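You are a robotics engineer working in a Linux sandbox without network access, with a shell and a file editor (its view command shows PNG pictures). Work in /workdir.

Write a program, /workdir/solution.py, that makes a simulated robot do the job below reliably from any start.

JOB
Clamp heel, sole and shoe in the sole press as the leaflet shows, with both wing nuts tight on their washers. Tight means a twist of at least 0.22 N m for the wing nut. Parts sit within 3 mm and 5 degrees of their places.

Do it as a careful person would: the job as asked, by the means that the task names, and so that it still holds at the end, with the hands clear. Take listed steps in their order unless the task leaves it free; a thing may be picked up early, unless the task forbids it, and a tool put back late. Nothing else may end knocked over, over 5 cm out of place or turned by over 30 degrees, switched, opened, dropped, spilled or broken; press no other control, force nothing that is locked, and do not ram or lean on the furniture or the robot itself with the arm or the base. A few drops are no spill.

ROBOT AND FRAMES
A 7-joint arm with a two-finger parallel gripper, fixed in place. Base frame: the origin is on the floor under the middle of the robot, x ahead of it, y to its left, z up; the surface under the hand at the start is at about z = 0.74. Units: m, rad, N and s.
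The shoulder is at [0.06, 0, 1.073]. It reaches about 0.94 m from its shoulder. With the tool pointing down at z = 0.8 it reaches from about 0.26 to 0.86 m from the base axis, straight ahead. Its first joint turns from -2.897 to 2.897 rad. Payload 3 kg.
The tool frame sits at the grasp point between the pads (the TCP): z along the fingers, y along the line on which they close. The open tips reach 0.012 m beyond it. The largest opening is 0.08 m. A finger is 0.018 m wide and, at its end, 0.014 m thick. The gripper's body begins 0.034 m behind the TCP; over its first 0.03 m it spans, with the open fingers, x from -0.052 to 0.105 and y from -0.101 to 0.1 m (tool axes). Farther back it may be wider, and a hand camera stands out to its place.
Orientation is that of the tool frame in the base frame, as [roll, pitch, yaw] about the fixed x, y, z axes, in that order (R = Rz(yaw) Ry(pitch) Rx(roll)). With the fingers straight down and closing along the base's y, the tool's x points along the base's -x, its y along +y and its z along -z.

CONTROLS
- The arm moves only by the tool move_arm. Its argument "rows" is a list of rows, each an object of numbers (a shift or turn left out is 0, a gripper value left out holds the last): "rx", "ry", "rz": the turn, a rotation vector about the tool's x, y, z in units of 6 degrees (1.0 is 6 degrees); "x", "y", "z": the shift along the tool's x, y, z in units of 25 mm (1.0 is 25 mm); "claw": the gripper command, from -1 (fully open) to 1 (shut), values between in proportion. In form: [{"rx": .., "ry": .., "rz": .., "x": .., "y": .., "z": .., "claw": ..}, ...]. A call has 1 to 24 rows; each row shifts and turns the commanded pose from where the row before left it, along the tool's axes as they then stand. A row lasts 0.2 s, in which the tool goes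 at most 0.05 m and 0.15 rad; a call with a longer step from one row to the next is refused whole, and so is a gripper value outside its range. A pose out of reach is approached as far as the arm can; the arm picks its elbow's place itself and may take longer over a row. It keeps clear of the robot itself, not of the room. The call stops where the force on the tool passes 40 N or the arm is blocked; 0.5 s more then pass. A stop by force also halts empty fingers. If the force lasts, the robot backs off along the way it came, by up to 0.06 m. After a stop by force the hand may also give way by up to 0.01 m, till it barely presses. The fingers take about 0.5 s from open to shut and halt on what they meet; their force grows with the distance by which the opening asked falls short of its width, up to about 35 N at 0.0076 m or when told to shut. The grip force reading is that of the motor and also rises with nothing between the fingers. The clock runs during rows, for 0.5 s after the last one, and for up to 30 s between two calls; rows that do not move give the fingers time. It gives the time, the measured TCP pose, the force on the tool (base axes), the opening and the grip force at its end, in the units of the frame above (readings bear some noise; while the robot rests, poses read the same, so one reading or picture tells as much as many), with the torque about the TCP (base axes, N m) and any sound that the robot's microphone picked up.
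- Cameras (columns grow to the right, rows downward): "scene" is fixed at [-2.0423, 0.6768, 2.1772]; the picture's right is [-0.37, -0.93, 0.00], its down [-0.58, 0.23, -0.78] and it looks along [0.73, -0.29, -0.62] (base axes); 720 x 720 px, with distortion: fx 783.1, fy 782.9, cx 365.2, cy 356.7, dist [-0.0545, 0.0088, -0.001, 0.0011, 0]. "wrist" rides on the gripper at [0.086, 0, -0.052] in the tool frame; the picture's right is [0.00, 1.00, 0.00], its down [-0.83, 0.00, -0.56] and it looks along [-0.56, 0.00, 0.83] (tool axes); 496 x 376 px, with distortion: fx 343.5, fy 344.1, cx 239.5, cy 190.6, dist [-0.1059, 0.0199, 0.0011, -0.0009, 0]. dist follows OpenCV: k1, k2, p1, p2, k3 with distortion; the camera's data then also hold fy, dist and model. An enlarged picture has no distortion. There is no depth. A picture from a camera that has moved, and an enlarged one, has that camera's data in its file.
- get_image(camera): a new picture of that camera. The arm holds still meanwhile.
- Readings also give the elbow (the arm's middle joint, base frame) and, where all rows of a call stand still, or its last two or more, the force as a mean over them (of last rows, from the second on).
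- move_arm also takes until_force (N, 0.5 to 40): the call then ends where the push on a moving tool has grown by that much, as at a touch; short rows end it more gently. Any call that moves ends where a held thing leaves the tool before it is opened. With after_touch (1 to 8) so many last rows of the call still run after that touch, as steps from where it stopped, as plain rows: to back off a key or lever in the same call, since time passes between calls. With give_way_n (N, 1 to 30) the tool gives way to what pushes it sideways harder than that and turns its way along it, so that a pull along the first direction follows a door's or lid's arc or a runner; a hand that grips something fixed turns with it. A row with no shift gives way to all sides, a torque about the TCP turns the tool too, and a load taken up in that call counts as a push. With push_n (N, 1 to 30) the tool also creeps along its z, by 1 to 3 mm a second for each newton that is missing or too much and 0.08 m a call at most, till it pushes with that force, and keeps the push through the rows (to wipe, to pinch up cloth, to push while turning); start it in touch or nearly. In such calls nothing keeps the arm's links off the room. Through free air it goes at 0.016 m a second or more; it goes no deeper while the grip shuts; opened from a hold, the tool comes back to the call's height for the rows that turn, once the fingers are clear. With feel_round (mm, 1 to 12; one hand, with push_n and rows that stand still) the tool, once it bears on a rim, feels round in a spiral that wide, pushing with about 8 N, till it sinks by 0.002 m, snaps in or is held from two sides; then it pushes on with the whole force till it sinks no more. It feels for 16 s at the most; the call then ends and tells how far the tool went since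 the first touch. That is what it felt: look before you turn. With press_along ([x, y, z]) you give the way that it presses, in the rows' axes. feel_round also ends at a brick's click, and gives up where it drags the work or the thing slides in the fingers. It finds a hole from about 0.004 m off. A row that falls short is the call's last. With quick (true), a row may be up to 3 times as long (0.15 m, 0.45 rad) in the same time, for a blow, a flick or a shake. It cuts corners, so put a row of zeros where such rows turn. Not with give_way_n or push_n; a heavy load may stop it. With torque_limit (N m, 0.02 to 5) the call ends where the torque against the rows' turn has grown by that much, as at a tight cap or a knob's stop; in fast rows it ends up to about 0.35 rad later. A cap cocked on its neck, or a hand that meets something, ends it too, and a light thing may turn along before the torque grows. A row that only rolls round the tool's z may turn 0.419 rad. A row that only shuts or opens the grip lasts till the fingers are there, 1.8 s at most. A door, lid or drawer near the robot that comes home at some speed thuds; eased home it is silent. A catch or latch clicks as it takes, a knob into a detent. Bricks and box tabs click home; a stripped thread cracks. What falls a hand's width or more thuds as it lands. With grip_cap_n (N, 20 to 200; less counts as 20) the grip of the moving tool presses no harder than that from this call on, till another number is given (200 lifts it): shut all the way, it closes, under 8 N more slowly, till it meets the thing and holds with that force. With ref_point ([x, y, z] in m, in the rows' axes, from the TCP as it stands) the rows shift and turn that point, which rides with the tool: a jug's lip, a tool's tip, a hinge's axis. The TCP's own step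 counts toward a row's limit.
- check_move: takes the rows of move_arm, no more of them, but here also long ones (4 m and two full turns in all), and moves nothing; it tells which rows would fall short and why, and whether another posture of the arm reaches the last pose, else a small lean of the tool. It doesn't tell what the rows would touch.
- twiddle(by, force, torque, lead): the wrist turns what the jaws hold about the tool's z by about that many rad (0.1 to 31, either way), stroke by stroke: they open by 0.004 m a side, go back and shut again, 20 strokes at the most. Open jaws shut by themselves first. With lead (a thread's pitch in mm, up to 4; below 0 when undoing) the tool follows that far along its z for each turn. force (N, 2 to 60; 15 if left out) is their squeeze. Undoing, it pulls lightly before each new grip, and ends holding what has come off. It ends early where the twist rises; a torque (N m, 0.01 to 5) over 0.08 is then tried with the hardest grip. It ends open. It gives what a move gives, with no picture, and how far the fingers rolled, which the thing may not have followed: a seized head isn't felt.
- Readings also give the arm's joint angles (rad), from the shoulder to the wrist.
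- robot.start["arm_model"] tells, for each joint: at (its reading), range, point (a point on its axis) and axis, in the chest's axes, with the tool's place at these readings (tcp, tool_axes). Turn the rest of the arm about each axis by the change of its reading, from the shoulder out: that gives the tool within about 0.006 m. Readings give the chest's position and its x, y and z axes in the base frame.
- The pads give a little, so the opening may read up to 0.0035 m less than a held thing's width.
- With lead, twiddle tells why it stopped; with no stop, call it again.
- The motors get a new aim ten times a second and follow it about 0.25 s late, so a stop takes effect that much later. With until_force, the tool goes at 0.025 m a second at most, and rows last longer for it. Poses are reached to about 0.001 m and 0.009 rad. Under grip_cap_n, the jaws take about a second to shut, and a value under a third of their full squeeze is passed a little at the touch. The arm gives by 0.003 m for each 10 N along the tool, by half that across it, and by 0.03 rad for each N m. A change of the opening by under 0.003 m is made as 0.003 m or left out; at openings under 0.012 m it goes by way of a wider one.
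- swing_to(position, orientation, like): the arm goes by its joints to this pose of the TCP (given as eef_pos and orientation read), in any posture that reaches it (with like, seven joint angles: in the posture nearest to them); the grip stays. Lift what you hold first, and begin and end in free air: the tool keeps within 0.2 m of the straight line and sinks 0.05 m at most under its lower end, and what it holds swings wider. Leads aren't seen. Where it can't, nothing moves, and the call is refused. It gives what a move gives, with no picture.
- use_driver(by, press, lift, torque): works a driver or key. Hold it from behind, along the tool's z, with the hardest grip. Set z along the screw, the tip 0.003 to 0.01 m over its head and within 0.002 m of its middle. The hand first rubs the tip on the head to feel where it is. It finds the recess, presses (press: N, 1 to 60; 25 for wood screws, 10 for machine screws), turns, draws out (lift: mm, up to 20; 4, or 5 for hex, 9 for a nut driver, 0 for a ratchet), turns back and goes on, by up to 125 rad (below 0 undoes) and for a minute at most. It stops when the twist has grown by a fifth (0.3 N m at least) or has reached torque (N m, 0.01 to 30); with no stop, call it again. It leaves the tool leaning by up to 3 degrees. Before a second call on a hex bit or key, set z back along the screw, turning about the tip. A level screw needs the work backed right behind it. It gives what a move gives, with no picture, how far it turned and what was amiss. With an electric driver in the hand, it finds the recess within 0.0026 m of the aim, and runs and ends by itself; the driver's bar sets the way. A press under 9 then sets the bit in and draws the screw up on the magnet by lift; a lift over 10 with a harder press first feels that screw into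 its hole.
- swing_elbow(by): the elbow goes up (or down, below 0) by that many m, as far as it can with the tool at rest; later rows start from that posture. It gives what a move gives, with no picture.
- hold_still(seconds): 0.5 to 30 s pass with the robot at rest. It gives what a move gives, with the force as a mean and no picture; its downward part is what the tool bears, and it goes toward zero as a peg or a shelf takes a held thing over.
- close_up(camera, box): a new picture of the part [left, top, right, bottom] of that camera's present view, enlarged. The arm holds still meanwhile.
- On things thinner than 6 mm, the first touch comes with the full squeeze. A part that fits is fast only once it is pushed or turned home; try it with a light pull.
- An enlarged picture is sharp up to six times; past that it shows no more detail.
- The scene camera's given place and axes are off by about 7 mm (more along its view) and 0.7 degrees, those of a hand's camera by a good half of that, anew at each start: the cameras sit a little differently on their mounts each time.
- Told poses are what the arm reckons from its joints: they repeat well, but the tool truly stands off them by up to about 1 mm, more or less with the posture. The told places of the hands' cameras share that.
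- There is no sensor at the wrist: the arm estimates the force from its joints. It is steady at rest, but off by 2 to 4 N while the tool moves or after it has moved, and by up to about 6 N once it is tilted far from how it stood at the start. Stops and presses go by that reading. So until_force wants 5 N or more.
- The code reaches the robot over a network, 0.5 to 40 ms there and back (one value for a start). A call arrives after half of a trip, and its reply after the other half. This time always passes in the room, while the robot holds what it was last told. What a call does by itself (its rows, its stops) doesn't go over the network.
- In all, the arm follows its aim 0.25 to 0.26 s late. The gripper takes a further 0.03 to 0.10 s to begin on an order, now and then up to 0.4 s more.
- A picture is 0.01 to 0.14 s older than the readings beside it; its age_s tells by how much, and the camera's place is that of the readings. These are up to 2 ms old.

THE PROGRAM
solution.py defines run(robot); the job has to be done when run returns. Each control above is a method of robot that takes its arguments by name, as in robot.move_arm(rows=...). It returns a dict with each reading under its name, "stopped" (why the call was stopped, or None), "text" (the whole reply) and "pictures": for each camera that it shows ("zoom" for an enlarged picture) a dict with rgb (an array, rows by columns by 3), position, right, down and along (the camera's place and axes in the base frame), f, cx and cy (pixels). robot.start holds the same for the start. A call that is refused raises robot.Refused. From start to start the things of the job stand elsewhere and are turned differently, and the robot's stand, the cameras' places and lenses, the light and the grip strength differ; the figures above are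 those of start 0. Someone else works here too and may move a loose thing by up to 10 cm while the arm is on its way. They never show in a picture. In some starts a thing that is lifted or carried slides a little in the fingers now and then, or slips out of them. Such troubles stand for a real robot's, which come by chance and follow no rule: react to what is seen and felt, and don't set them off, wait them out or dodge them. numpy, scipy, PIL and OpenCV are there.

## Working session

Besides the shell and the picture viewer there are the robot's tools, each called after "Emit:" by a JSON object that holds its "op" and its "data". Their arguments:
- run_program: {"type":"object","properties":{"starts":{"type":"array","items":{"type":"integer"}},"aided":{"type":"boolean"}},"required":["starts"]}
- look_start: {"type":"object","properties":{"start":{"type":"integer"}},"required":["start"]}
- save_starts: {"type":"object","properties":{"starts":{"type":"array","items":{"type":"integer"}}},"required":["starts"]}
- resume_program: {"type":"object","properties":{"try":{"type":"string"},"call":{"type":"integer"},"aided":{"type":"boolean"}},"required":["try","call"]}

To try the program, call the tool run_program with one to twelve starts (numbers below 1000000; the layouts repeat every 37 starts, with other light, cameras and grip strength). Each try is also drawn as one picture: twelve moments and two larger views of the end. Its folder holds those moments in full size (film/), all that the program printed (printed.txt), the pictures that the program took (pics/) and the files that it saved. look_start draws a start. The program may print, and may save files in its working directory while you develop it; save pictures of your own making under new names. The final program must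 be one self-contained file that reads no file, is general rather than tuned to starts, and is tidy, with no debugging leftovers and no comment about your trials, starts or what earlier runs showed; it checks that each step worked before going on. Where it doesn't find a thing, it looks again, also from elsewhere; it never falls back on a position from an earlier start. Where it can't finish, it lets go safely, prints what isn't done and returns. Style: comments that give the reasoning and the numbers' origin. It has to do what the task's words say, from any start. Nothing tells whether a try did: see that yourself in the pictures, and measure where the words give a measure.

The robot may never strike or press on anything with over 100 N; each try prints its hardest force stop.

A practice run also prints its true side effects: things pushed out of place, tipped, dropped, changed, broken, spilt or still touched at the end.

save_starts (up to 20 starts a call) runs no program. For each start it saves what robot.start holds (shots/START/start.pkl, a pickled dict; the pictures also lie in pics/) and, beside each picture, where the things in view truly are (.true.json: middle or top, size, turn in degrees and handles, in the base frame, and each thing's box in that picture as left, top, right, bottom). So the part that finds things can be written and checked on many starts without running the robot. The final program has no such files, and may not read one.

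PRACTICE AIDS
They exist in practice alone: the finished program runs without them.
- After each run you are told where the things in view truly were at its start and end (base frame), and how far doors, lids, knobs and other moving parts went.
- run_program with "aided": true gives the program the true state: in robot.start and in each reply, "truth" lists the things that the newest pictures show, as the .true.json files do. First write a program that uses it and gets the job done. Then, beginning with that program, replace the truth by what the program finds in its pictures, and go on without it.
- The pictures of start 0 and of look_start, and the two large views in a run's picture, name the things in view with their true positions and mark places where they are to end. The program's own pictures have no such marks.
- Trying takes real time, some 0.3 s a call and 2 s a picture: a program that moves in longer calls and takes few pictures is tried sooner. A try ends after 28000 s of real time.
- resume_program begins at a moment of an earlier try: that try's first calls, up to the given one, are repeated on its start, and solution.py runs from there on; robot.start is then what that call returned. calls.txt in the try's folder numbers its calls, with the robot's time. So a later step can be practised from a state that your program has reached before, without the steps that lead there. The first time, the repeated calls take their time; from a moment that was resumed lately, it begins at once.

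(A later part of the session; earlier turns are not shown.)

```bash
cd /workdir && cat src/f_job.py
```

```text
from e_plan import *
# ---------------------------------------------------------------- the job

WORK_AREA = (-510, -250, BENCH_TOP), (575, 230, 170)
SURE = 0.62   # in close pictures true poses agree to 0.7 or more, look-alikes to under 0.6
FIRM = 0.45               # N m: the 0.22 asked for, and room for readings that scatter by 0.1
WOUND_OUT = -90           # the wrist's twist at the end of a stroke
OVER_WINGS = 54           # the opening that passes a nut's wings, 42 mm across


class Mishap(Exception):
    """A step went wrong and may be tried again."""


class Stuck(Exception):
    """The job can't go on."""


class Eyes:
    """Keeps the picture of the scene, and moves the hand about in it."""

    def __init__(self, robot):
        self.robot, self.arm = robot, Arm(robot)
        self.lens = robot.start["pictures"]["wrist"]
        self.mount, self.gain = CAMERA, None
        self.press, self.board, self.leaflet = self.fixtures = [Thing(PRESS), Thing(BOARD), Thing(LEAFLET)]
        self.parts = parts_in_order()
        self.load = None     # what the hand holds, with its pose in the tool frame
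        self.failures = []   # tool poses at which a grasp came to nothing
        self.idle_torques = []   # what is read with open fingers: the reading's own error

    def things(self, but=None):
        return [thing for thing in self.fixtures + self.parts if thing is not but and thing.pose is not None]

    def planner(self, but=None, nor=()):
        return Planner(self.arm, [thing for thing in self.things(but) if thing not in nor], self.board.pose, self.failures)

    def travel(self, goal, but=None):
        arm = self.arm
        for _ in range(3):   # near the base, the arm can fall short while its elbow goes round
            path = self.planner(but).route(arm.target, goal, arm.opening, self.load)
            if arm.move(*path, pace=31 if self.load else 45, settle=2):
                return
            if arm.reply["stopped"]:
                raise Mishap(f"a move was {arm.reply['stopped'].split(';')[0]}")
        raise Mishap("the arm fell short")

    def snap(self, point=None, field=None):
        """A picture: whole, or enlarged to field mm across at a point."""
        size = np.array(self.lens["rgb"].shape[1::-1])
        middle = half = size / 2
        if point is not None:
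            seen = carry(inv(self.arm.pose @ self.mount), point)
            flat, (k1, k2) = seen[:2] / seen[2], self.lens["dist"][:2]
            middle = flat * (1 + k1 * (flat @ flat) + k2 * (flat @ flat) ** 2) * self.lens["f"] + [self.lens["cx"], self.lens["cy"]]
            half = half * min(1, field / seen[2] * self.lens["f"] / size[0])
            middle = np.clip(middle, half, size - half)
        picture = self.robot.close_up(camera="wrist", box=np.r_[middle - half, middle + half].tolist())["pictures"]["zoom"]
        gain = colour_gain([picture["rgb"]]) if self.gain is None else self.gain
        return View(picture, self.arm.pose, self.mount, self.arm.opening, gain)

    def viewpoint(self, point, distance, heading, slant):
        """The tool's pose when the camera looks at a point, toward heading and slant off the vertical."""
        return shift(*point) @ turn(z=heading) @ turn(y=-slant) @ DOWN @ turn(z=90) @ shift(z=-distance) @ inv(self.mount)

    def look(self, point, distance, field, sides):
        """Pictures of a point from several sides, each (heading from the point's bearing, slant), or
        from as near them as the arm gets."""
        views, planner = [], self.planner()
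        changes = sorted(((h, s, d) for h in range(-60, 61, 20) for s in range(-30, 31, 10) for d in (0, 60)),
                         key=lambda change: abs(change[0]) + 1.5 * abs(change[1]) + change[2] / 2)
        for heading, slant in sides:
            for h, s, d in changes:
                T = self.viewpoint(point, distance + d, self.arm.bearing(point) + heading + h, slant + s)
                if T[2, 3] > 110 and planner.room(T, self.arm.opening) > 30 and planner.arm_room(T) > 29:
                    self.travel(T)
                    if planner.room(T, self.arm.opening) > 55:
                        self.arm.raise_elbow()
                    views.append(self.snap(point, field))
                    break
        return views

    def move_frame(self, T, views):
        self.arm.frame = self.arm.frame @ T
        for view in views:
            view.tool, view.camera = inv(T) @ view.tool, inv(T) @ view.camera

    def find_press(self):
        """Sweeps the camera over the bench, high above everything on it, until the press shows."""
        arm = self.arm
        arm.frame = shift(z=749)   # a 9 mm board on the bench
        arm.move(shift(z=max(0, 310 - arm.target[2, 3])) @ arm.target)
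        ahead = arm.bearing(arm.pose[:3, 3])
        for reach, swing in ((reach, swing) for reach in (580, 450) for swing in (0, 30, -30, 60, -60, 90, -90)):
            point = carry(shift(*arm.shoulder[:2]) @ turn(z=ahead + swing), (reach, 0, 0))
            T = self.viewpoint(point, 560, ahead + swing, 12)
            if arm.reaches(T) and arm.move(T, settle=2):
                arm.raise_elbow()
                view = self.snap()
                view.expect([], slack=8)
                score, pose = recognise(PRESS, [np.eye(4)], [view], (-400, -900, 5), (1000, 900, 25))
                plate = PRESS.points[PRESS.owner == 0]
                if score > 0.45 and view.shows(carry(pose, plate))[2].mean() > 0.7 and self.calibrate(pose):
                    return
        raise Stuck("the press was not found")

    def calibrate(self, pose):
        """Fits the press and the camera's place on the hand to pictures from all round."""
        arm, views, before = self.arm, [], self.arm.frame
        self.move_frame(shift(*pose[:2, 3]) @ turn(z=yaw_of(pose)), [])
        for x, field, heading, slant in ((0, 400, -70, 20), (-110, 260, 0, 5), (110, 260, 0, 40), (0, 400, 70, 20), (0, 400, 170, -25)):
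            for change in (0, 10, 20, -10, -20, 30):
                T = self.viewpoint((x, 0, 12), 330 if x == 0 else 300, arm.bearing((0, 0)) + heading, slant + change)
                if T[2, 3] > 180 and arm.reaches(T):
                    arm.move(T, settle=2)
                    views.append(self.snap((x, 0, 12), field))
                    break
        gain = colour_gain([view.rgb for view in views])
        for view in views:
            view.balance(gain)
            view.expect([], slack=8)
        pose = np.eye(4)
        # The pictures hardly tell the bench's height from the camera's place along the tool, so the
        # height stays near the one given.
        for reach, rise in ((16, 0), (2, 0.4)):
            pose = fit(PRESS, pose, views, (20, 20, rise, 0, 0, 5), reach, mount_spread=(6, 6, 6, 1, 1, 1))
        score, pose = best_of(PRESS, [pose, pose @ turn(z=180)], views)
        if len(views) < 4 or score < SURE:
            arm.frame = before
            arm.move(shift(z=max(0, 310 - arm.target[2, 3])) @ arm.target)
            return False
        self.mount, self.gain = inv(views[0].tool) @ views[0].camera, gain
        self.move_frame(pose, [])
        self.press.pose = self.board.pose = np.eye(4)
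        return True

    def find_leaflet(self):
        """Until it is found, the leaflet is taken to stand right behind the board."""
        leaflet, views = self.leaflet, []
        leaflet.pose = shift(40, 200, BENCH_TOP)
        for side in ((0, 30), (25, 25), (-25, 25)):
            views += self.look((0, 190, 40), 520, 1000, [side])
            for view in views:
                view.expect(self.things(but=leaflet))
            score, pose = seek_near(leaflet, views)
            if score > SURE:
                leaflet.pose = pose
                return

    def survey(self, attempt=0, phantoms=()):
        """Seeks all loose parts in wide pictures of the whole work area; each attempt looks from another
        side. Phantoms are look-alikes that are not to be found again."""
        side = ((0, 10), (30, 25), (-30, 25), (150, 5))[attempt % 4]
        points = [(x, -20, 0) for x in (-300, 0, 260, 400)][::1 if self.arm.pose[0, 3] < 0 else -1]
        views = [view for point in points
                 for view in self.look(point, 470, 1000, [(side[0] + 90 - self.arm.bearing(point), side[1])])]
        for part in self.parts:
            part.pose = part.pose if part.fitted else None
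        self.follow_fixtures(views)
        self.check_fitted(views)
        loose = [part for part in self.parts if not part.fitted]
        # A second round finds what lies partly hidden by the things found in the first.
        for part in 2 * sorted(loose, key=lambda part: (part.shape is not SHOE, -part.shape.size)):
            if part.pose is None:
                for view in views:
                    view.expect(self.things() + list(phantoms))
                score, pose = recognise(part.shape, part.rests, views, *WORK_AREA, self.things())
                part.pose = pose if score > 0.4 else None
        for first, second in zip(loose, loose[1:]):   # of two alike, the one on the first stud is the first
            if first.shape is second.shape and second.pose is not None:
                if first.pose is None or gap_between(second.pose, first.goal)[0] < 30:
                    first.pose, second.pose = second.pose, first.pose

    def check_fitted(self, views):
        """If the uppermost large part in the press shows somewhere else, it is loose again, with all after it."""
        for top in [part for part in self.parts[3::-1] if part.fitted]:
            for view in views:
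                view.expect(self.things(but=top))
            if agreement(top.shape, top.pose, views) > 0.4:
                return
            score, pose = recognise(top.shape, top.rests, views, *WORK_AREA, self.things(but=top))
            if score < SURE or gap_between(pose, top.pose)[0] < 5:
                return
            for part in self.parts[self.parts.index(top):]:
                part.fitted, part.pose = False, None

    def follow_fixtures(self, views):
        """Press, board and leaflet stand loose as well. What is no longer in its place is sought nearby."""
        for thing in (self.press, self.leaflet):
            for view in views:
                view.expect(self.things(but=thing))
            score, pose = best_of(thing.shape, [fit(thing.shape, thing.pose, views, SLIDING, reach) for reach in (4, 12)], views)
            if score < SURE:
                score, pose = seek_near(thing, views)
            if score > max(0.5, agreement(thing.shape, thing.pose, views) + 0.05):
                thing.pose = pose
        moved = self.press.pose
        for view in views:
            view.expect(self.things(but=self.board))
        self.board.pose = best_of(BOARD, [moved @ self.board.pose, self.board.pose], views)[1]
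        self.move_frame(moved, views)
        for thing in self.fixtures:
            thing.pose = inv(moved) @ thing.pose

    def refit_press(self, views, but=None, near=True):
        """Follows the press if it has been pushed a little. Near it, this also takes out the arm's local error."""
        for view in views:
            held = [Thing(self.load.shape, view.tool @ self.load.pose)] if self.load else []
            view.expect(self.things(but)[1:] + held)
        steady = fit(PRESS, np.eye(4), views, (1.5, 1.5, 0.15, 0, 0, 0.1), 2)
        score, pushed = best_of(PRESS, [fit(PRESS, shift(x), views, (8, 8, 0.15, 0, 0, 1), 5) for x in (-6, 0, 6)], views)
        if score > max(SURE, agreement(PRESS, steady, views) + 0.07):
            self.move_frame(pushed, views)
        elif near:
            self.move_frame(steady, views)

    def inspect(self, part, attempt=0):
        """Looks closely at where the part is thought to be. True if it is there; else its pose becomes
        the best new guess, or None."""
        middle, size = part.middle, part.shape.size
        sides = [(-50 + 20 * (attempt % 3), 32), (10, 8), (65 + 20 * (attempt % 3), 32)]
        if part.shape is BAR or attempt > 1:   # the bar's ends are told apart by the blocks under it
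            sides.append((178, 38))
        views = self.look(middle, 250 + 0.42 * size, 1.25 * size + 60, sides[::1 if self.arm.twist(self.arm.pose) < 10 else -1])
        near = norm(middle - part.goal[:3, 3]) < 50
        if near or part.shape is BAR:   # once held, the bar hides the press
            self.refit_press(views, near=near)
        for view in views:
            view.expect(self.things(but=part))
        half = size / 2 + 35
        low, high = np.maximum(middle - half, WORK_AREA[0]), np.minimum(middle + half, WORK_AREA[1])
        score, pose = recognise(part.shape, part.rests, views, low, high, self.things(but=part), [part.pose])
        part.pose = pose if score > 0.35 else None
        # Deep shade lowers the agreement, so later attempts ask for less.
        if score < max(0.5, SURE - 0.03 * attempt) or norm(part.middle - middle) > 25 + size / 10:
            return False
        # What seems to lie nearly flat does, and in the press at its known height; the fit is better for that.
        if tilt_of(pose) < 4:
            flat = shift(*part.middle) @ turn(z=yaw_of(pose)) @ shift(*-part.shape.middle)
            for start, spread, reach in [(flat, STANDING, 2)] + [(part.goal, SLIDING, 4)] * bool(near and not part.spins):
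                flat = fit(part.shape, start, views, spread, reach)
                if agreement(part.shape, flat, views) > score - 0.04:
                    part.pose = flat
        # Nor does a part sink into the board or hover just over it.
        board = placed([self.board])
        height = clearance(placed([part]), board)
        if abs(height) < 1.5 and abs(clearance(placed([Thing(part.shape, shift(z=-height) @ part.pose)]), board)) < 0.05:
            part.pose = shift(z=-height / 2) @ part.pose
        return True

    def locate(self, part):
        phantoms = []
        for attempt in range(8):
            if part.pose is None:
                self.survey(attempt, phantoms[-3:])
            guess = part.pose
            for again in range(2):
                if part.pose is not None and self.inspect(part, attempt + again):
                    return
            phantoms += [Thing(part.shape, guess)] * (guess is not None and part.spins)
            part.pose = None
        raise Stuck(f"the {part.name} was not found")


class Hands(Eyes):
    """Brings parts to their places."""

    def holds(self, width):
        """Whether a part that was taken at that width is still in the fingers, even if it has slid."""
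        return self.arm.opening > width / 3 - 2

    def lower(self, goal, pace, force=6):
        """Goes toward goal until it touches something, and tells how far short it is."""
        self.arm.move(goal, pace=pace, settle=1, until_force=force)
        return (self.arm.pose - goal)[2, 3]

    def lift(self, part):
        """Lifts the held part a little, or clear of pins and studs. The loose press weighs some 12 N and
< truncated lines 279-317 >
...e shoe is known
            return
        for view in views:
            view.expect([])
        riding = [copy(view) for view in views]
        for view in riding:
            view.camera = self.mount
        shape, held = part.shape, self.load.pose
        steady = fit(shape, held, riding, (1, 0.3, 0.3, 0.05, 0.1, 0.3), 2, about=np.eye(4))
        slid = [fit(shape, shift(x, 0, z) @ held, riding, (6, 1, 6, 1, 10, 3), reach, about=np.eye(4))
                for x, z, reach in ((0, 0, 2), (-3, 0, 2), (3, 0, 2), (0, 2, 2), (0, 0, 6), (0, 4, 10))]
        pads = placed([Thing(fingers(round(self.arm.opening)), np.eye(4))])
        score, pose = best_of(shape, [T for T in slid if clearance(pads, placed([Thing(shape, T)])) < 1], riding)
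        self.load.pose = pose if score > max(0.5, agreement(shape, steady, riding) + 0.05) else steady

    def put(self, part, grasp, pose, fitting):
        """Carries the held part to a pose and lowers it until it rests. The fingers stay shut."""
        arm = self.arm
        over = shift(z=part.drop_in if fitting else 12 - part.shape.corners[:, 2].min() / 3) @ pose
        views = []
        if fitting and part.spins:   # with the camera right over the stud, its place is seen best
            heading = turn(z=heading_of(pose @ grasp.pose))
            ahead = [shift(*carry(heading, (x, 0, 20))) @ over @ inv(self.load.pose) for x in (60, 40, 20)]
            for T in [T for T in ahead if arm.reaches(T)][:1]:
                self.travel(T, but=part)
                views.append(self.snap())
        self.travel(shift(z=8) @ over @ inv(self.load.pose), but=part)
        if not self.holds(grasp.width):
            raise Mishap(f"the {part.name} slipped out")
        views.append(self.snap())
        self.see_load(part, views[-1:])
        if fitting:
            self.refit_press(views, but=part)
        tool = pose @ inv(self.load.pose)
        if gap_between(tool, pose @ grasp.pose)[1] > 3 and \
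                self.planner(but=part).release_cost(grasp._replace(pose=inv(self.load.pose)), pose) == np.inf:
            if fitting:
                raise Mishap(f"the {part.name} turned in the fingers")
            tool = pose @ grasp.pose
        if self.lower(over @ inv(pose) @ tool, 4) < 2:
            arm.trim(over @ inv(pose) @ tool)
        # On top of a pin or stud, a part stands this much too high, or more.
        too_high = (1.2 if part.shape is NUT else 6) if fitting else 10
        beyond = 2.5 if fitting else 4
        short = self.lower(shift(z=-beyond) @ tool, 1.5 if part.spins else 2.5) - beyond
        # Then it is tried again in small steps all round. Sliding it under load would drag the parts below.
        for step, angle in product((1, 2) * fitting, range(0, 360, 60)):
            if short > too_high and self.holds(grasp.width):
                beside = shift(*carry(turn(z=angle + 30 * step), (step * (0.9 if part.spins else 1.2), 0, 0))) @ tool
                arm.move(shift(z=1.5) @ arm.target, shift(z=short + 1.5) @ beside, pace=1.5, until_force=10)
                short = self.lower(shift(z=-beyond) @ beside, 1.5) - beyond
        if short > too_high or not self.holds(grasp.width):
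            raise Mishap(f"the {part.name} did not go down")

    def let_go(self, wide=False):
        """Opens slowly, so that a tilted part rolls down along the finger, and draws the hand out."""
        arm = self.arm
        arm.jaws(*np.minimum(np.arange(max(arm.opening - 4, 14), 84 if wide else max(arm.opening, 14) + 12, 3.5), 80))
        self.load = None
        arm.move(arm.target @ shift(z=-HOVER), pace=12)

    def recover(self, part, grasp, source):
        """After a mishap, a part that is still held goes back to where it came from, unless it is stuck."""
        arm = self.arm
        if self.load and self.holds(grasp.width) and self.lift(part):
            with suppress(Mishap):
                self.travel(shift(z=max(20, part.drop_in)) @ source @ grasp.pose, but=part)
        if self.load and self.holds(grasp.width):
            self.lower(shift(z=BENCH_TOP - arm.target[2, 3]) @ arm.target, 2)
        self.let_go()

    def in_the_way(self, part):
        """Loose parts without which the hand could get at this one, each with the room that the hand needs."""
        loose = [other for other in self.things(but=part) if other in self.parts and not other.fitted]
        loose.sort(key=lambda other: clearance(placed([part]), placed([other]), 150.0))
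        for gone in [[other] for other in loose[:3]] + [loose] * bool(loose):
            grasp = self.planner(but=part, nor=gone).plan(part).grasp
            if grasp:
                room = placed(Thing(shape, part.pose @ grasp.pose @ shift(z=z)) for shape in (HAND, fingers(80)) for z in (0, -HOVER))
                yield min(gone, key=lambda other: clearance(room, placed([other]), 150.0)), room

    def advance(self, part, aside):
        """Takes the part one move further, or else makes room for that."""
        plan = self.planner(but=part).plan(part, aside)
        if plan.grasp:
            return self.carry_out(part, plan)
        for other, room in self.in_the_way(part):
            if not self.inspect(other):
                return
            planner = self.planner(but=other)
            planner.reserved = room
            plan = planner.plan(other, aside=True)
            if plan.grasp:
                return self.carry_out(other, plan)
        self.drag(part)

    def drag(self, part):
        arm = self.arm
        start, way, on_top = self.planner(but=part).stroke(part)
        if start is None:
            raise Mishap(f"the {part.name} can't be taken as it lies")
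        self.failures.append(start)   # if the part stays where it is, the next stroke is another one
        self.travel(start @ shift(z=-HOVER))
        arm.jaws(0)
        if self.lower(start @ shift(z=-4), 4, force=8) < 3:
            self.lower(shift(z=-8 * on_top) @ start, 0.6, force=5)
            arm.move(way @ shift(z=-0.7 * on_top) @ arm.target, pace=3, until_force=10)
            part.pose = shift(*(arm.pose - start)[:2, 3]) @ part.pose
        arm.move(arm.target @ shift(z=-HOVER), pace=12)

    def carry_out(self, part, plan):
        source, (_, grasp, pose, rest) = part.pose, plan
        try:
            self.failures.append(source @ grasp.pose)
            self.pick(part, grasp)
            self.failures.pop()
            self.put(part, grasp, pose, fitting=rest is None)
        except (Mishap, self.robot.Refused):
            self.recover(part, grasp, source)
            raise
        part.pose = pose if rest is None else rest
        if rest is None and part.shape is NUT:
            self.start_thread(part)
        self.let_go(wide=tilt_of(inv(pose) @ part.pose) > 3)

    def check_shoe(self):
        """The pins leave the shoe 5 mm of play, so work on the bar can shift it. Then all over it comes off again."""
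        shoe, bar = self.parts[2:4]
        shoe.fitted = False
        self.locate(shoe)
        shoe.fitted = shoe.is_in_place(slack=0.6)
        for part in self.parts[:2:-1]:
            if not shoe.fitted and (part.fitted or part is bar):
                part.fitted = False
                self.bring(part, aside=True)

    def bring(self, part, aside=False):
        """Looks, moves the part, and looks again, until it is in its place (or upright beside the press)."""
        earlier = [] if aside else self.parts[:self.parts.index(part)]
        for attempt in range(12):
            try:
                for other in earlier:
                    if not other.fitted:
                        self.bring(other)
                self.locate(part)
                if aside:
                    if tilt_of(part.pose) < 30 and not over_press(part.middle):
                        return
                else:
                    part.fitted = part.is_in_place()
                    if part is self.parts[3] and over_press(part.middle) or part is self.parts[5] and part.fitted:
                        self.check_shoe()
                if all(other.fitted for other in earlier) and part.pose is not None:
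                    if part.fitted:
                        return
                    self.advance(part, aside)
            except (Mishap, self.robot.Refused) as mishap:
                print(f"Trying again: {mishap}.")
                part.fitted, part.pose = False, None   # other things may have been moved as well, so all are sought anew
        raise Stuck(f"the {part.name} could not be fitted")


class Job(Hands):
    """Works the wing nuts, and keeps the order of the steps."""

    def start_thread(self, nut):
        """Two thirds of a turn about the held nut's own axis, pressing lightly, let the thread take."""
        arm = self.arm
        axis = (arm.target @ self.load.pose)[:3, 3]
        arm.follow([shift(*axis) @ turn(z=-angle) @ shift(*-axis) @ arm.target for angle in range(8, 241, 8)],
                   push_n=5, torque_limit=0.3)
        arm.aim = arm.told.copy()
        nut.pose = shift(z=-0.7) @ nut.goal @ turn(z=yaw_of(arm.pose @ self.load.pose))

    def reach_nut(self, nut):
        """Sets the open fingers beside the hub, with the wrist wound back for a stroke."""
        arm = self.arm

        def beside():
            T = tool_at(*nut.pose[:2, 3], NUT_SEAT + 15.5, yaw_of(nut.pose))   # fingertips just over the washer
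            return T if 10 < arm.twist(T) <= 190 else T @ turn(z=180)

        arm.jaws(OVER_WINGS)
        self.travel(shift(z=HOVER) @ beside())
        arm.raise_elbow()
        views = [self.snap(nut.middle, 90)]
        views[0].expect(self.things(but=nut))
        poses = [fit(NUT, nut.pose @ turn(z=a), views, (1, 1, 0.2, 0, 0, 15), 4) for a in range(0, 180, 20)]
        score, pose = best_of(NUT, poses, views)
        if score < 0.5:
            raise Mishap(f"the {nut.name} is not on its stud")
        nut.pose = pose
        arm.move(shift(z=30) @ beside())
        if self.lower(beside(), 5, force=8) > 3:
            raise Mishap(f"the fingers met something at the {nut.name}")
        arm.trim(beside())

    def leave_nut(self):
        arm = self.arm
        self.idle_torques.append(arm.torque)
        arm.aim = arm.told.copy()
        arm.move(shift(z=HOVER) @ arm.target, pace=20)

    def screw(self, nut, angle, pressed=0):
        """Turns a free-running nut on, stroke by stroke, the first ones pressed."""
        arm = self.arm
        self.reach_nut(nut)
        place = arm.pose[:3, 3]
        while True:
            arm.jaws(0)
            before = arm.twist(arm.pose)
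            stroke = min(angle, before - WOUND_OUT)
            free = arm.roll(stroke, 15, torque_limit=0.3, **({"push_n": 4} if pressed > 0 else {}))
            gone = before - arm.twist(arm.pose)
            nut.pose = nut.pose @ turn(z=-gone) @ shift(z=-PITCH * gone / 360)
            angle, pressed = angle - stroke, pressed - 1
            arm.jaws(OVER_WINGS)
            arm.aim = arm.told.copy()
            if angle < 10 or not free:
                return self.leave_nut()
            arm.roll(-180, 23)
            if norm(arm.pose[:3, 3] - place) > 0.9:
                arm.trim(tool_at(*place, heading_of(arm.pose)))

    def gap_under(self, nut, washer):
        """The gap between a nut and its washer, from low pictures that show both."""
        views = self.look(washer.middle + [0, 0, 8], 260, 75, [(-70, 52), (50, 52), (150, 45)])
        spread = (1, 1, 4, 0, 0, 15)
        for view in views:
            view.expect(self.things(but=nut))
        poses = [fit(NUT, shift(z=z - nut.pose[2, 3]) @ nut.pose, views, spread, 4) for z in (NUT_START, NUT_SEAT + 2)]
        score, pose = best_of(NUT, poses, views)
        if score < SURE:
            raise Mishap(f"the {nut.name} is not on its stud")
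        nut.pose = pose
        for view in views:
            view.expect(self.things(but=washer))
        return nut.pose[2, 3] - fit(WASHER, washer.goal, views, (1, 1, 2, 0, 0, 0), 2)[2, 3] - (NUT_SEAT - BAR_TOP)

    def tighten(self, nut):
        """Gives a nut a quarter turn. If it comes to bear, it goes on in small steps until the twist is
        well over the one asked for. The pads slip on the hub then, until the wings meet their edges."""
        arm = self.arm
        self.reach_nut(nut)
        arm.jaws(0)
        twist, end = 0, max(WOUND_OUT, arm.twist(arm.pose) - 170)
        if not arm.roll(90, 3.8, torque_limit=0.2):
            while twist < FIRM and arm.twist(arm.target) > end and arm.roll(2 if twist > 0.3 else 4, 2):
                twist = arm.torque - np.mean(self.idle_torques or 0)
        arm.jaws(OVER_WINGS)
        self.leave_nut()
        return twist >= FIRM

    def clamp(self):
        """The bar rocks on the shoe, so both nuts come down to their washers before either bears."""
        washers, nuts = self.parts[4:6], self.parts[6:]
        for nut, washer in zip(nuts, washers):
            gap = nut.pose[2, 3] - NUT_SEAT
            for _ in range(5):
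                if gap > 2.2:
                    self.screw(nut, (gap - 1) / PITCH * 360, pressed=2 * (gap > 6))
                gap = self.gap_under(nut, washer)
                if gap <= 2.2:
                    break
            else:
                raise Mishap(f"the {nut.name} does not run down")
            if gap > 0.2:
                self.screw(nut, gap / PITCH * 360)
        # Drawing up one nut can ease the other, so it takes a second round in which both are firm.
        firm = 0
        for nut in nuts * 10:
            firm = firm + 1 if self.tighten(nut) else 0
            if firm == 4:
                return
        raise Mishap("the wing nuts did not come tight")

    def work(self):
        if self.press.pose is None:
            self.arm.jaws(80)
            self.find_press()
        self.find_leaflet()
        for nut in self.parts[6:]:
            nut.fitted = False
        self.survey()
        # A bar that lies on its side is set on its stands while there is still room round the press.
        bar = self.parts[3]
        if bar.pose is None or tilt_of(bar.pose) > 30:
            self.bring(bar, aside=True)
        for part in self.parts:
            if not part.fitted:
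                self.bring(part)
        self.clamp()

    def withdraw(self):
        self.arm.jaws(max(self.arm.opening, OVER_WINGS))
        self.arm.move(shift(z=max(0, 280 - self.arm.target[2, 3])) @ self.arm.target, pace=25)


def run(robot):
    job = Job(robot)
    for _ in range(4):
        try:
            return job.work()
        except (Mishap, robot.Refused) as mishap:
            print(f"Trying again: {mishap}.")
        except Stuck as reason:
            print(f"Giving up: {reason}.")
            break
        finally:
            job.withdraw()
    print("Not done:", ", ".join([f"fitting the {part.name}" for part in job.parts if not part.fitted] + ["tightening"]))
```

```bash
cd /workdir && sed -n 276,320p src/f_job.py && cat rp.py && grep -n "is_in_place" -A14 src/b_models.py src/a_geom.py src/c_sight.py src/e_plan.py | head -60; tail -30 runs/033_start40/printed.txt
```

```text
    def lift(self, part):
        """Lifts the held part a little, or clear of pins and studs. The loose press weighs some 12 N and
        would come along with a jammed part, so the pull stays under that."""
        off = (part.goal - self.arm.target @ self.load.pose)[:3, 3]
        height = 12 if norm(off[:2]) > 20 else max(5, off[2] + part.drop_in)
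        return self.arm.move(shift(z=height) @ self.arm.target, pace=4, until_force=15 if part.shape is SHOE else 10)

    def pick(self, part, grasp):
        arm = self.arm
        arm.jaws(80)
        self.travel(part.pose @ grasp.pose @ shift(z=-HOVER))
        # Someone may have moved the part meanwhile. From here its place is also seen best.
        view = self.snap()
        view.expect(self.things(but=part))
        pose = fit(part.shape, part.pose, [view], (1.5, 1.5, 0.2, 0, 0, 0.5), 3)
        if agreement(part.shape, pose, [view]) < 0.5 / self.planner().failed(part.pose @ grasp.pose):
            raise Mishap(f"the {part.name} is no longer where it was")
        part.pose, tool = pose, pose @ grasp.pose
        arm.jaws(grasp.opening)
        if self.lower(tool @ shift(z=-4), 5, force=8) > 3:
            raise Mishap(f"the fingers met something at the {part.name}")
        arm.trim(tool @ shift(z=-4))
        # Where every millimetre of depth counts, the hand goes on until fingertips or palm touch.
        if self.lower(shift(z=-2 * grasp.by_touch) @ tool, 0.8) > 2 * grasp.by_touch + 2.5:
            raise Mishap(f"the fingers met something at the {part.name}")
        if arm.reply["stopped"]:
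            arm.move(shift(z=0.4) @ arm.target)
        arm.jaws(*np.arange(grasp.opening - 4, grasp.width - 5, -4), 0)
        # The pads give by up to 3.5 mm.
        if not (-5 < arm.opening - grasp.width < 3 if grasp.exact else self.holds(grasp.width)):
            raise Mishap(f"the fingers missed the {part.name}")
        self.load = Thing(part.shape, shift(z=(inv(arm.pose) @ tool)[2, 3]) @ inv(grasp.pose))
        if not self.lift(part) or (tilt_of(tool @ DOWN) > 12 and not arm.move(arm.target @ shift(z=-30), pace=12)):
            raise Mishap(f"the {part.name} did not come up")
        way = self.planner(but=part).sidestep(arm.target, arm.opening, self.load)
        if way.any() and not arm.move(shift(*way) @ arm.target, pace=5, until_force=10):
            raise Mishap(f"the {part.name} did not come out")

    def see_load(self, part, views):
        """Measures how the part sits in the fingers. It can slide along the pads and pivot between them."""
        if part.shape is SHOE:   # the hand hides the last, by which the shoe is known
            return
        for view in views:
            view.expect([])
"""offline replay helpers"""
import sys,pickle,time
sys.path.insert(0,'/workdir');sys.path.insert(0,'/workdir/src')
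from harness import *
from dv import classes,draw
from mont import mont
def load(run): return pickle.load(open('/workdir/runs/%s/rec.pkl'%run,'rb'))
class R0:
    class Refused(Exception): pass
def job(D,v):
    """the job as it stood when view v was taken"""
    r=R0();r.start=D['start'];J=Job(r);l=D['L'][v]
    J.arm.frame=l['W'];J.arm.told=l['told'].copy();J.arm.aim=l['told'].copy();J.arm.opening=l['opening'];J.mount=D['mount'];J.gain=D['gain']
    n=len(l['poses'])-8
    for t,T in zip(J.fixtures,l['poses'][:n]): t.pose=T
    for p,T in zip(J.parts,l['poses'][n:]): p.pose=T
    return J
def view(D,v,W=None): l=D['L'][v];return View(l['pic'],inv(l['W'] if W is None else W)@l['told'],D['mount'],l['opening'],D['gain'])
def raw(D,v): return np.ascontiguousarray(D['L'][v]['pic']['rgb'][::-1,::-1,::-1])
def true(D,v,name,W=None):
    l=D['L'][v];W=l['W'] if W is None else W
    return [(carry(inv(W),np.multiply(t['centre'],1000)),wrap(t['yaw']-yaw_of(W)),t['tilt']) for t in l['truth'] if name in t['name']]
def why(J,p,gi=0,pitches=(0,)):
    P=J.planner(but=p);A=J.arm;g=p.grips[gi]
    for side in (0,180):
      for pitch in pitches:
        for nm,pose in (('here',p.pose),('goal',p.goal)):
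          T=pose@g.frame@turn(z=side)@turn(y=pitch)@DOWN@shift(z=-g.ahead);hv=T@shift(z=-55)
          if T[2,2]>-0.6: continue
          print(nm,side,pitch,'tw%d'%A.twist(T),[int(A.reaches(X)) for X in (T,hv,shift(z=90)@hv)],'f%.1f hand%.1f self%.1f out%s strain%.1f'%(P.finger_room(T,g.width+10,g.width),clearance(placed([Thing(HAND,T)]),P.obstacles),clearance(placed([Thing(HAND,T)]),placed([Thing(p.shape,pose)])),[round(P.room(X,g.width+10)) for X in (T@shift(z=-18),hv,shift(z=90)@hv)],P.strain(T,g.width+10)))
src/e_plan.py:29:    def is_in_place(self, slack=0.0):
src/e_plan.py-30-        """The limits leave room for the error of seeing within the 3 mm and 5 degrees allowed."""
src/e_plan.py-31-        off = self.middle - carry(self.goal, self.shape.middle)
src/e_plan.py-32-        if self.spins:   # what is round a stud and low enough can't be wrong
src/e_plan.py-33-            return norm(off[:2]) < 3 and -9 < off[2] < (1.4 if self.shape is NUT else 3) and tilt_of(self.pose) < 7
src/e_plan.py-34-        return norm(off[:2]) < 1.7 + slack and abs(off[2]) < 2.5 + slack and gap_between(self.pose, self.goal)[1] < 2.8 + slack
src/e_plan.py-35-
src/e_plan.py-36-
src/e_plan.py-37-def parts_in_order():
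src/e_plan.py-38-    """The leaflet's order. Each place is on top of the part before."""
src/e_plan.py-39-    across = turn(z=90)
src/e_plan.py-40-    parts = [
src/e_plan.py-41-        Part("heel", HEEL, shift(-87, 0, 14.6), 42,
src/e_plan.py-42-             [Grip(shift(5, 0.6, 11), 57.5, 4, 50, 20), Grip(shift(0, 0, 11) @ across, 64, 4, 50, cost=3)]
src/e_plan.py-43-             + [Grip(shift(2, 0.6, 11) @ turn(z=a), 62, 4, 40, rough=True) for a in (-22, 22)]),
Trying again: the shoe is no longer where it was.
#475 991s v108 NOT DONE the shoe could not be fitted
```

```bash
cd /workdir && cat src/a_geom.py src/b_models.py
```

```text
from collections import namedtuple
from contextlib import suppress
from copy import copy
from functools import lru_cache
from itertools import product

import cv2
import numpy as np
from scipy.sparse import coo_matrix
from scipy.sparse.csgraph import dijkstra
from scipy.spatial import ConvexHull
from scipy.spatial.transform import Rotation

# ---------------------------------------------------------------- poses and solids

inv = np.linalg.inv
norm = np.linalg.norm


def shift(x=0.0, y=0.0, z=0.0):
    T = np.eye(4)
    T[:3, 3] = x, y, z
    return T


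def turn(x=0.0, y=0.0, z=0.0):
    """The pose turned by the rotation vector (x, y, z), in degrees."""
    T = np.eye(4)
    T[:3, :3] = cv2.Rodrigues(np.radians([x, y, z]))[0]
    return T


def nudge(d):
    """The pose given by three shifts and a rotation vector."""
    return shift(*d[:3]) @ turn(*d[3:6])


def rotvec(T):
    return Rotation.from_matrix(T[:3, :3]).as_rotvec(degrees=True)


def carry(T, points):
    return np.asarray(points, float) @ T[:3, :3].T + T[:3, 3]


def unit(v):
    return v / np.maximum(norm(v, axis=-1, keepdims=True), 1e-12)


def wrap(angle):
    return (angle + 180) % 360 - 180


def yaw_of(T):
    """The turn about the vertical that is left once the tilt of an upright thing is taken out."""
    return np.degrees(np.arctan2(T[1, 0] - T[0, 1], T[0, 0] + T[1, 1]))


def tilt_of(T):
    return np.degrees(np.arccos(np.clip(T[2, 2], -1, 1)))


def upright(T):
    return shift(*T[:3, 3]) @ turn(z=yaw_of(T))


def gap_between(A, B):
    """How far two poses are apart: (mm, degrees)."""
    return norm((A - B)[:3, 3]), norm(rotvec(inv(A) @ B))


class Solid:
    """A convex body, with the colour by which it is sought. Without one it only hides and hinders,
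    though it may still account for pixels of the colour that it looks."""

    def __init__(self, corners, colour=None, looks=None):
        corners = np.asarray(corners, float)
        hull = ConvexHull(corners)
        self.colour, self.looks = colour, looks or colour
        self.corners = corners[hull.vertices]
        self.planes = np.unique(hull.equations.round(6), axis=0)
        ends, normals = [], []
        for i, neighbours in enumerate(hull.neighbors):
            for k, j in enumerate(neighbours):
                if i < j and hull.equations[i, :3] @ hull.equations[j, :3] < 0.99999:
                    ends.append(corners[np.delete(hull.simplices[i], k)])
                    normals.append(hull.equations[[i, j], :3])
        self.ends, self.normals = np.array(ends), np.array(normals)
        self.wire = np.insert(np.vstack([self.corners, self.edge_points(5)[0]]), 3, 1, axis=1).T

    def edge_points(self, spacing):
        """Points along the edges, each with the edge's direction and the normals of its two faces."""
        start, span = self.ends[:, 0], self.ends[:, 1] - self.ends[:, 0]
        counts = np.ceil(norm(span, axis=1) / spacing).astype(int)
        edge = np.repeat(np.arange(len(span)), counts)
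        part = (np.arange(len(edge)) - (np.cumsum(counts) - counts)[edge] + 0.5) / counts[edge]
        return start[edge] + span[edge] * part[:, None], unit(span)[edge], self.normals[edge]

    def distance(self, points):
        """How far the points are outside (never too much; below zero inside)."""
        return (self.planes[:, :3] @ points.T + self.planes[:, 3:]).max(0)

    def hit(self, eye, rays, grow=0.0):
        """The multiple of each ray at which it enters the body; infinite where it misses."""
        rate = self.planes[:, :3] @ rays.T + 1e-12
        t = (grow - self.planes @ np.r_[eye, 1])[:, None] / rate
        enter, leave = np.where(rate < 0, t, 0).max(0), np.where(rate > 0, t, np.inf).min(0)
        return np.where(enter < leave, enter, np.inf)


def box(x0, x1, y0, y1, z0, z1, colour=None):
    return Solid([(x, y, z) for x in (x0, x1) for y in (y0, y1) for z in (z0, z1)], colour)


def prism(outline, z0, z1, colour=None):
    return Solid([(x, y, z) for x, y in outline for z in (z0, z1)], colour)


def ring(x, y, z, radius, count=24):
    a = np.arange(count) * 2 * np.pi / count
    return np.c_[x + radius * np.cos(a), y + radius * np.sin(a), np.full(count, z)]


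def turned(x, y, profile, colour=None, count=24):
    """A round body from (radius, height) pairs."""
    return Solid(np.vstack([ring(x, y, z, r, count) for r, z in profile]), colour)


class Shape:
    """Convex solids and marks (lines on them, such as a hole's rim), with points along all edges.
    Twins are the turns after which it looks much the same."""

    def __init__(self, solids, marks=(), twins=()):
        self.solids, self.twins = list(solids), twins
        self.corners = np.vstack([s.corners for s in self.solids])
        self.middle = (self.corners.min(0) + self.corners.max(0)) / 2
        self.size = np.ptp(self.corners, axis=0).max()
        self.colours = list(dict.fromkeys(s.colour for s in self.solids if s.colour))
        samples = []
        for k, solid in enumerate(self.solids):
            if solid.colour:
                points, along, normals = solid.edge_points(min(3, self.size / 45))
                # Where two solids of one colour join, no edge shows.
                keep = np.ones(len(points), bool)
                for other in self.solids:
                    if other is not solid and other.colour == solid.colour:
                        keep &= other.distance(points) > 0.05
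                samples.append((points[keep], along[keep], normals[keep], np.full(keep.sum(), k)))
        for line in marks:
            samples.append((line, unit(np.gradient(line, axis=0)), np.zeros((len(line), 2, 3)), np.full(len(line), -1)))
        if samples:
            self.points, self.along, self.normals, self.owner = map(np.concatenate, zip(*samples))

    def edges_from(self, eye):
        """The edge points that show from there, and for each the colour that ends at it ("" if none)."""
        facing = np.einsum("pfi,pi->pf", self.normals, unit(eye - self.points))
        contour = facing[:, 0] * facing[:, 1] < 0
        crease = (facing.min(1) > 0.15) & ((self.normals[:, 0] * self.normals[:, 1]).sum(1) < 0.6)
        index = np.flatnonzero(contour | crease | (self.owner < 0))
        owner = self.owner[index]
        colour = np.where(contour[index], np.array([s.colour or "" for s in self.solids])[owner], "")
        shows = np.ones(len(index), bool)
        for k, solid in enumerate(self.solids):
            t = np.where(owner == k, np.inf, solid.hit(eye, self.points[index] - eye, -0.05))
            shows &= t > 1
            colour[(t < np.inf) & (colour == (solid.colour or ""))] = ""
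        return index[shows], colour[shows]


class Thing:
    """A shape at a pose in the press frame (None while that isn't known)."""

    def __init__(self, shape, pose=None):
        self.shape, self.pose = shape, pose

    @property
    def middle(self):
        return carry(self.pose, self.shape.middle)


def placed(things):
    """The things' solids in the press frame, as (points on the edges, planes, lowest and highest corner)."""
    bodies = []
    for thing in things:
        back = inv(thing.pose)
        for solid in thing.shape.solids:
            corners = carry(thing.pose, solid.corners)
            bodies.append((thing.pose @ solid.wire, solid.planes @ back, corners.min(0), corners.max(0)))
    return bodies


def distance_to(bodies, points):
    """How far each point is from the nearest of the placed solids (never too much)."""
    return np.min([(planes[:, :3] @ points.T + planes[:, 3:]).max(0) for _, planes, _, _ in bodies], axis=0)


def clearance(bodies, others, least=60.0):
    """The smallest gap between two lists of placed solids (never too much), up to least."""
    low, high = np.array([other[2] for other in others]), np.array([other[3] for other in others])
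    apart = np.array([np.maximum(low - body[3], body[2] - high).max(1) for body in bodies])
    for i, j in zip(*np.unravel_index(apart.argsort(None), apart.shape)):
        if apart[i, j] >= least:
            break
        gap = min((others[j][1] @ bodies[i][0]).max(0).min(), (bodies[i][1] @ others[j][0]).max(0).min())
        least = min(least, max(gap, apart[i, j]))
    return least
from a_geom import *
# ---------------------------------------------------------------- the shapes of the things
# Sizes are measured in enlarged pictures from several sides. The press frame has its origin on
# the board under the middle of the press, x from HEEL to TOE and z up.

STUD_X, STUD_TOP = 150.0, 145.0
PLATE_TOP, BENCH_TOP = 14.0, -9.0
BOARD_Y, STAND_Y, STAND_TOP = -60.0, -170.0, 56.0
BAR_TOP = 132.8                      # with the bar lying on the shoe
NUT_START, NUT_SEAT = 142.8, 135.2   # a nut's underside when it is first on the stud, and on its washer
PITCH = 1.25                         # of an M8 thread

# The sole's outline as (x, left edge, right edge). Heel and toe pad are cut to the same line.
SOLE_LINE = np.array([
    (-119, 1, -1), (-117.5, 8.6, -8.6), (-114, 16.7, -16.7), (-108, 22.4, -22.6), (-100, 26.6, -26.7),
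    (-92, 28.4, -27.9), (-75, 29.4, -28.1), (-64, 29.3, -27.6), (-55, 28.9, -25.8), (-38, 28.4, -22.8),
    (-24, 29.1, -21.4), (-12, 30.1, -20.8), (0, 32.7, -23.1), (12, 36.2, -27.6), (19, 37.6, -30.5),
    (34, 40.0, -37.8), (45, 40.6, -40.1), (60, 39.0, -40.5), (73, 36.1, -39.8), (86, 30.8, -36.1),
    (99, 24.0, -30.6), (110, 17.1, -24.1), (116, 12.0, -18.8), (119, 6.8, -13.2)])


def sole_outline(x0, x1, inset=0.0):
    part = SOLE_LINE[(SOLE_LINE[:, 0] >= x0) & (SOLE_LINE[:, 0] <= x1)] * [1 - inset / 130, 1, 1] + [0, -inset, inset]
    return np.vstack([part[:, [0, 2]], part[::-1, :2]])


def upper(*sections):
    """A piece of the shoe through rounded cross-sections, each given as (x, left edge, right edge, height)."""
    arch = (1, 0), (0.98, 0.25), (0.88, 0.5), (0.66, 0.76), (0.25, 0.98)
    return Solid([(x, (left + right) / 2 + side * wide * (left - right) / 2, high * height)
                  for x, left, right, height in sections for side in (-1, 1) for wide, high in arch], looks="grey")


PINS = [(-114.5, 22.7), (-114.5, -22.7), (-59.3, 33.3), (-58.8, -30.5),
        (45.6, 45.0), (45.1, -43.5), (109.4, 23.0), (109.2, -28.6)]
PRESS = Shape(
    [box(-169.6, 169.6, -59.7, 59.7, 2.5, PLATE_TOP - 0.3, "green"), prism(sole_outline(19, 119), 14, 30, "red"),
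     box(-54, -50, -17, 17, 14, 22)]
    + [turned(x, y, [(3, 14), (3, 41), (1.1, 49)], "grey", 12) for x, y in PINS]
    + [turned(x, 0, [(7.5, 14), (7.5, 19)], count=12) for x in (-STUD_X, STUD_X)]
    + [turned(x, 0, [(4, 14), (4, STUD_TOP - 1.7), (3, STUD_TOP)], "grey") for x in (-STUD_X, STUD_X)],
    twins=[turn(z=180)])
BOARD = Shape(
    [box(-420, 420, BOARD_Y - 160, BOARD_Y + 160, BENCH_TOP, 0), box(-700, 580, -252, 500, -50, BENCH_TOP)]
    + [box(x - 8, x + 8, STAND_Y - 25, STAND_Y + 25, 0, STAND_TOP, "tan") for x in (-125, 125)]
    + [box(-390, -340, y - 5, y + 5, 0, 8, "tan") for y in (10, -130)]   # rests for the sole,
    + [box(238, 282, y - 5, y + 5, 0, 8, "tan") for y in (27.5, -7.5)]   # the heel
    + [box(341, 349, y - 20, y + 20, 0, 8, "tan") for y in (10, -50)])   # and the washers
# The hand stays off the trays beside the board, the shelves past the bench and the robot's own column.
KEEP_OUT = Shape([box(-700, -515, -245, 200, BENCH_TOP, 50), box(630, 700, -400, 400, -50, 600)])
COLUMN = Shape([turned(0, 0, [(105, -350), (105, 80)], count=12)])
LEAFLET = Shape([Solid([(x, y + back, z) for x in (-209.3, 209.3) for y, z in ((-94.5, 4.5), (50.4, 267))
                        for back in (0, 3)], "grey"),
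                 Solid([(x, y, z) for x in (-205, 205) for y, z in ((-90, 0), (52, 260), (97, 0))], looks="grey")])

HEEL = Shape([prism(sole_outline(-119, -55) + [87, 0], *layer) for layer in ((15.7, 16, "brown"), (0, 15.7, "tan"))],
             twins=[turn(z=90), turn(z=-90), turn(z=180)])
SOLE = Shape([prism(sole_outline(a, b), 0, 6, "tan") for a, b in
              ((-119, -55), (-55, -38), (-38, -12), (-12, 0), (0, 19), (19, 119))],
             twins=[turn(z=180), shift(z=6) @ turn(x=180)])
# The yellow last shows on the shoe's underside and above its collar, given as (x, middle, half width, height).
COLLAR = [(-110.2, 0, 2.9, 52), (-107, 0.2, 8.6, 50.6), (-98, 0, 14.7, 50), (-88, 0.2, 16.5, 48.7),
          (-72, 0.5, 17.9, 46.7), (-52, 1.1, 17.9, 44.3), (-35, 2.7, 15.7, 47.3), (-19.3, 3.8, 12.5, 54.2),
          (-14, 4.3, 3.4, 65.5), (-94, 0, 5, 68), (-24, 3.8, 4, 69)]
SHOE = Shape(
    [Solid([(x, y + side * half, z) for x, y, half, z in COLLAR for side in (-1, 1)], "yellow"),
     upper((-114, 6, -6, 40), (-108, 16, -16, 43), (-96, 23, -23, 43), (-75, 25, -24, 43), (-12, 26, -17, 43)),
     upper((-12, 26, -17, 62), (15, 32, -25, 50)),
     upper((15, 32, -25, 49), (35, 35.5, -34, 42), (55, 35.5, -36, 37), (75, 31, -35, 33),
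           (95, 22, -27, 27), (108, 13, -19, 20), (113, 5, -11, 13))]
    + [prism(sole_outline(a, b, inset), *layer) for a, b in ((-118, -38), (-38, 0), (0, 119))
       for inset, *layer in ((4.5, -0.1, 0, "yellow"), (3.7, 0, 0.3))],
    [ring(-68, 0, 70, 4.7)], [shift(-124) @ turn(z=180)])
BAR = Shape([prism([(sx * x, sy * y) for sx in (-1, 1) for sy in (-1, 1) for x, y in ((168, 13), (165, 16))],
                   0, 18, "tan"),
             box(-84.5, -38.5, -13, 13, -8, 0, "red"),
             box(58.5, 80.5, -14, 14, -43, 0, "tan"), box(58.5, 80.5, -14, 14, -49, -43, "red")],
            [ring(x, 0, z, 5) for x in (-STUD_X, STUD_X) for z in (0, 18)],
            [shift(z=9) @ T @ shift(z=-9) for T in [turn(x=a) for a in (45, -45, 90, -90, 180)] + [turn(y=180), turn(z=180)]])
WASHER = Shape([turned(0, 0, [(13, 0), (13, 2.4)], "grey", 32)], [ring(0, 0, 2.4, 4.5, 48)])
WING = [(6.3, 2.2), (16, 6), (21, 14), (19.8, 22), (13.2, 22.8), (6.5, 11.6)]
NUT = Shape([turned(0, 0, [(8.5, 0), (8.5, 11)], "brass")]
            + [Solid([(side * x, y, z) for x, z in WING for y in (-1.7, 1.7)], "brass") for side in (-1, 1)],
            [ring(0, 0, 11, 4.25), ring(0, 0, 0, 4.25)])


@lru_cache(None)
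def fingers(opening):
    """The fingers in the tool frame. They flare outward from the pads toward the hand."""
    pad = [(9, 0, 12), (9, 14, 12), (9, 0, -8), (9, 15, -8)]
    shank = [(9, 2, -8), (9, 15, -8), (10.5, 10, -37), (10.5, 27, -37)]
    return Shape(Solid([(end * x, side * (opening / 2 + y), z) for x, y, z in piece for end in (-1, 1)], "grey")
                 for side in (-1, 1) for piece in (pad, shank))


# The hand: its body, the box on its back, the camera with its strut, and the arm's last link.
HAND = Shape([Solid([(end * x, side * y, z) for x, y, z in ((14, 93, -33.5), (18, 101, -42), (20, 102, -100))
                     for end in (-1, 1) for side in (-1, 1)]),
              box(-53, 0, -18, 18, -95, -44),
              Solid([(x, y, z) for x, z in ((67, -68), (88, -46), (112, -62), (98, -90)) for y in (-18, 18)]),
              Solid([(x, y, z) for x, z in ((0, -88), (80, -62), (90, -85), (0, -110)) for y in (-7, 7)]),
              box(-37, 37, -100, 100, -145, -92), turned(0, 0, [(46, -85), (58, -270)], count=12)])
# The forearm, from the sixth joint: z is that joint's axis, along which it bulges, and x points to the elbow.
FOREARM = Shape([Solid(np.vstack([ring(0, 0, -55, 55, 10), ring(0, 0, 135, 50, 10), ring(0, 0, 200, 60, 8)[:, ::-1]]))])
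```

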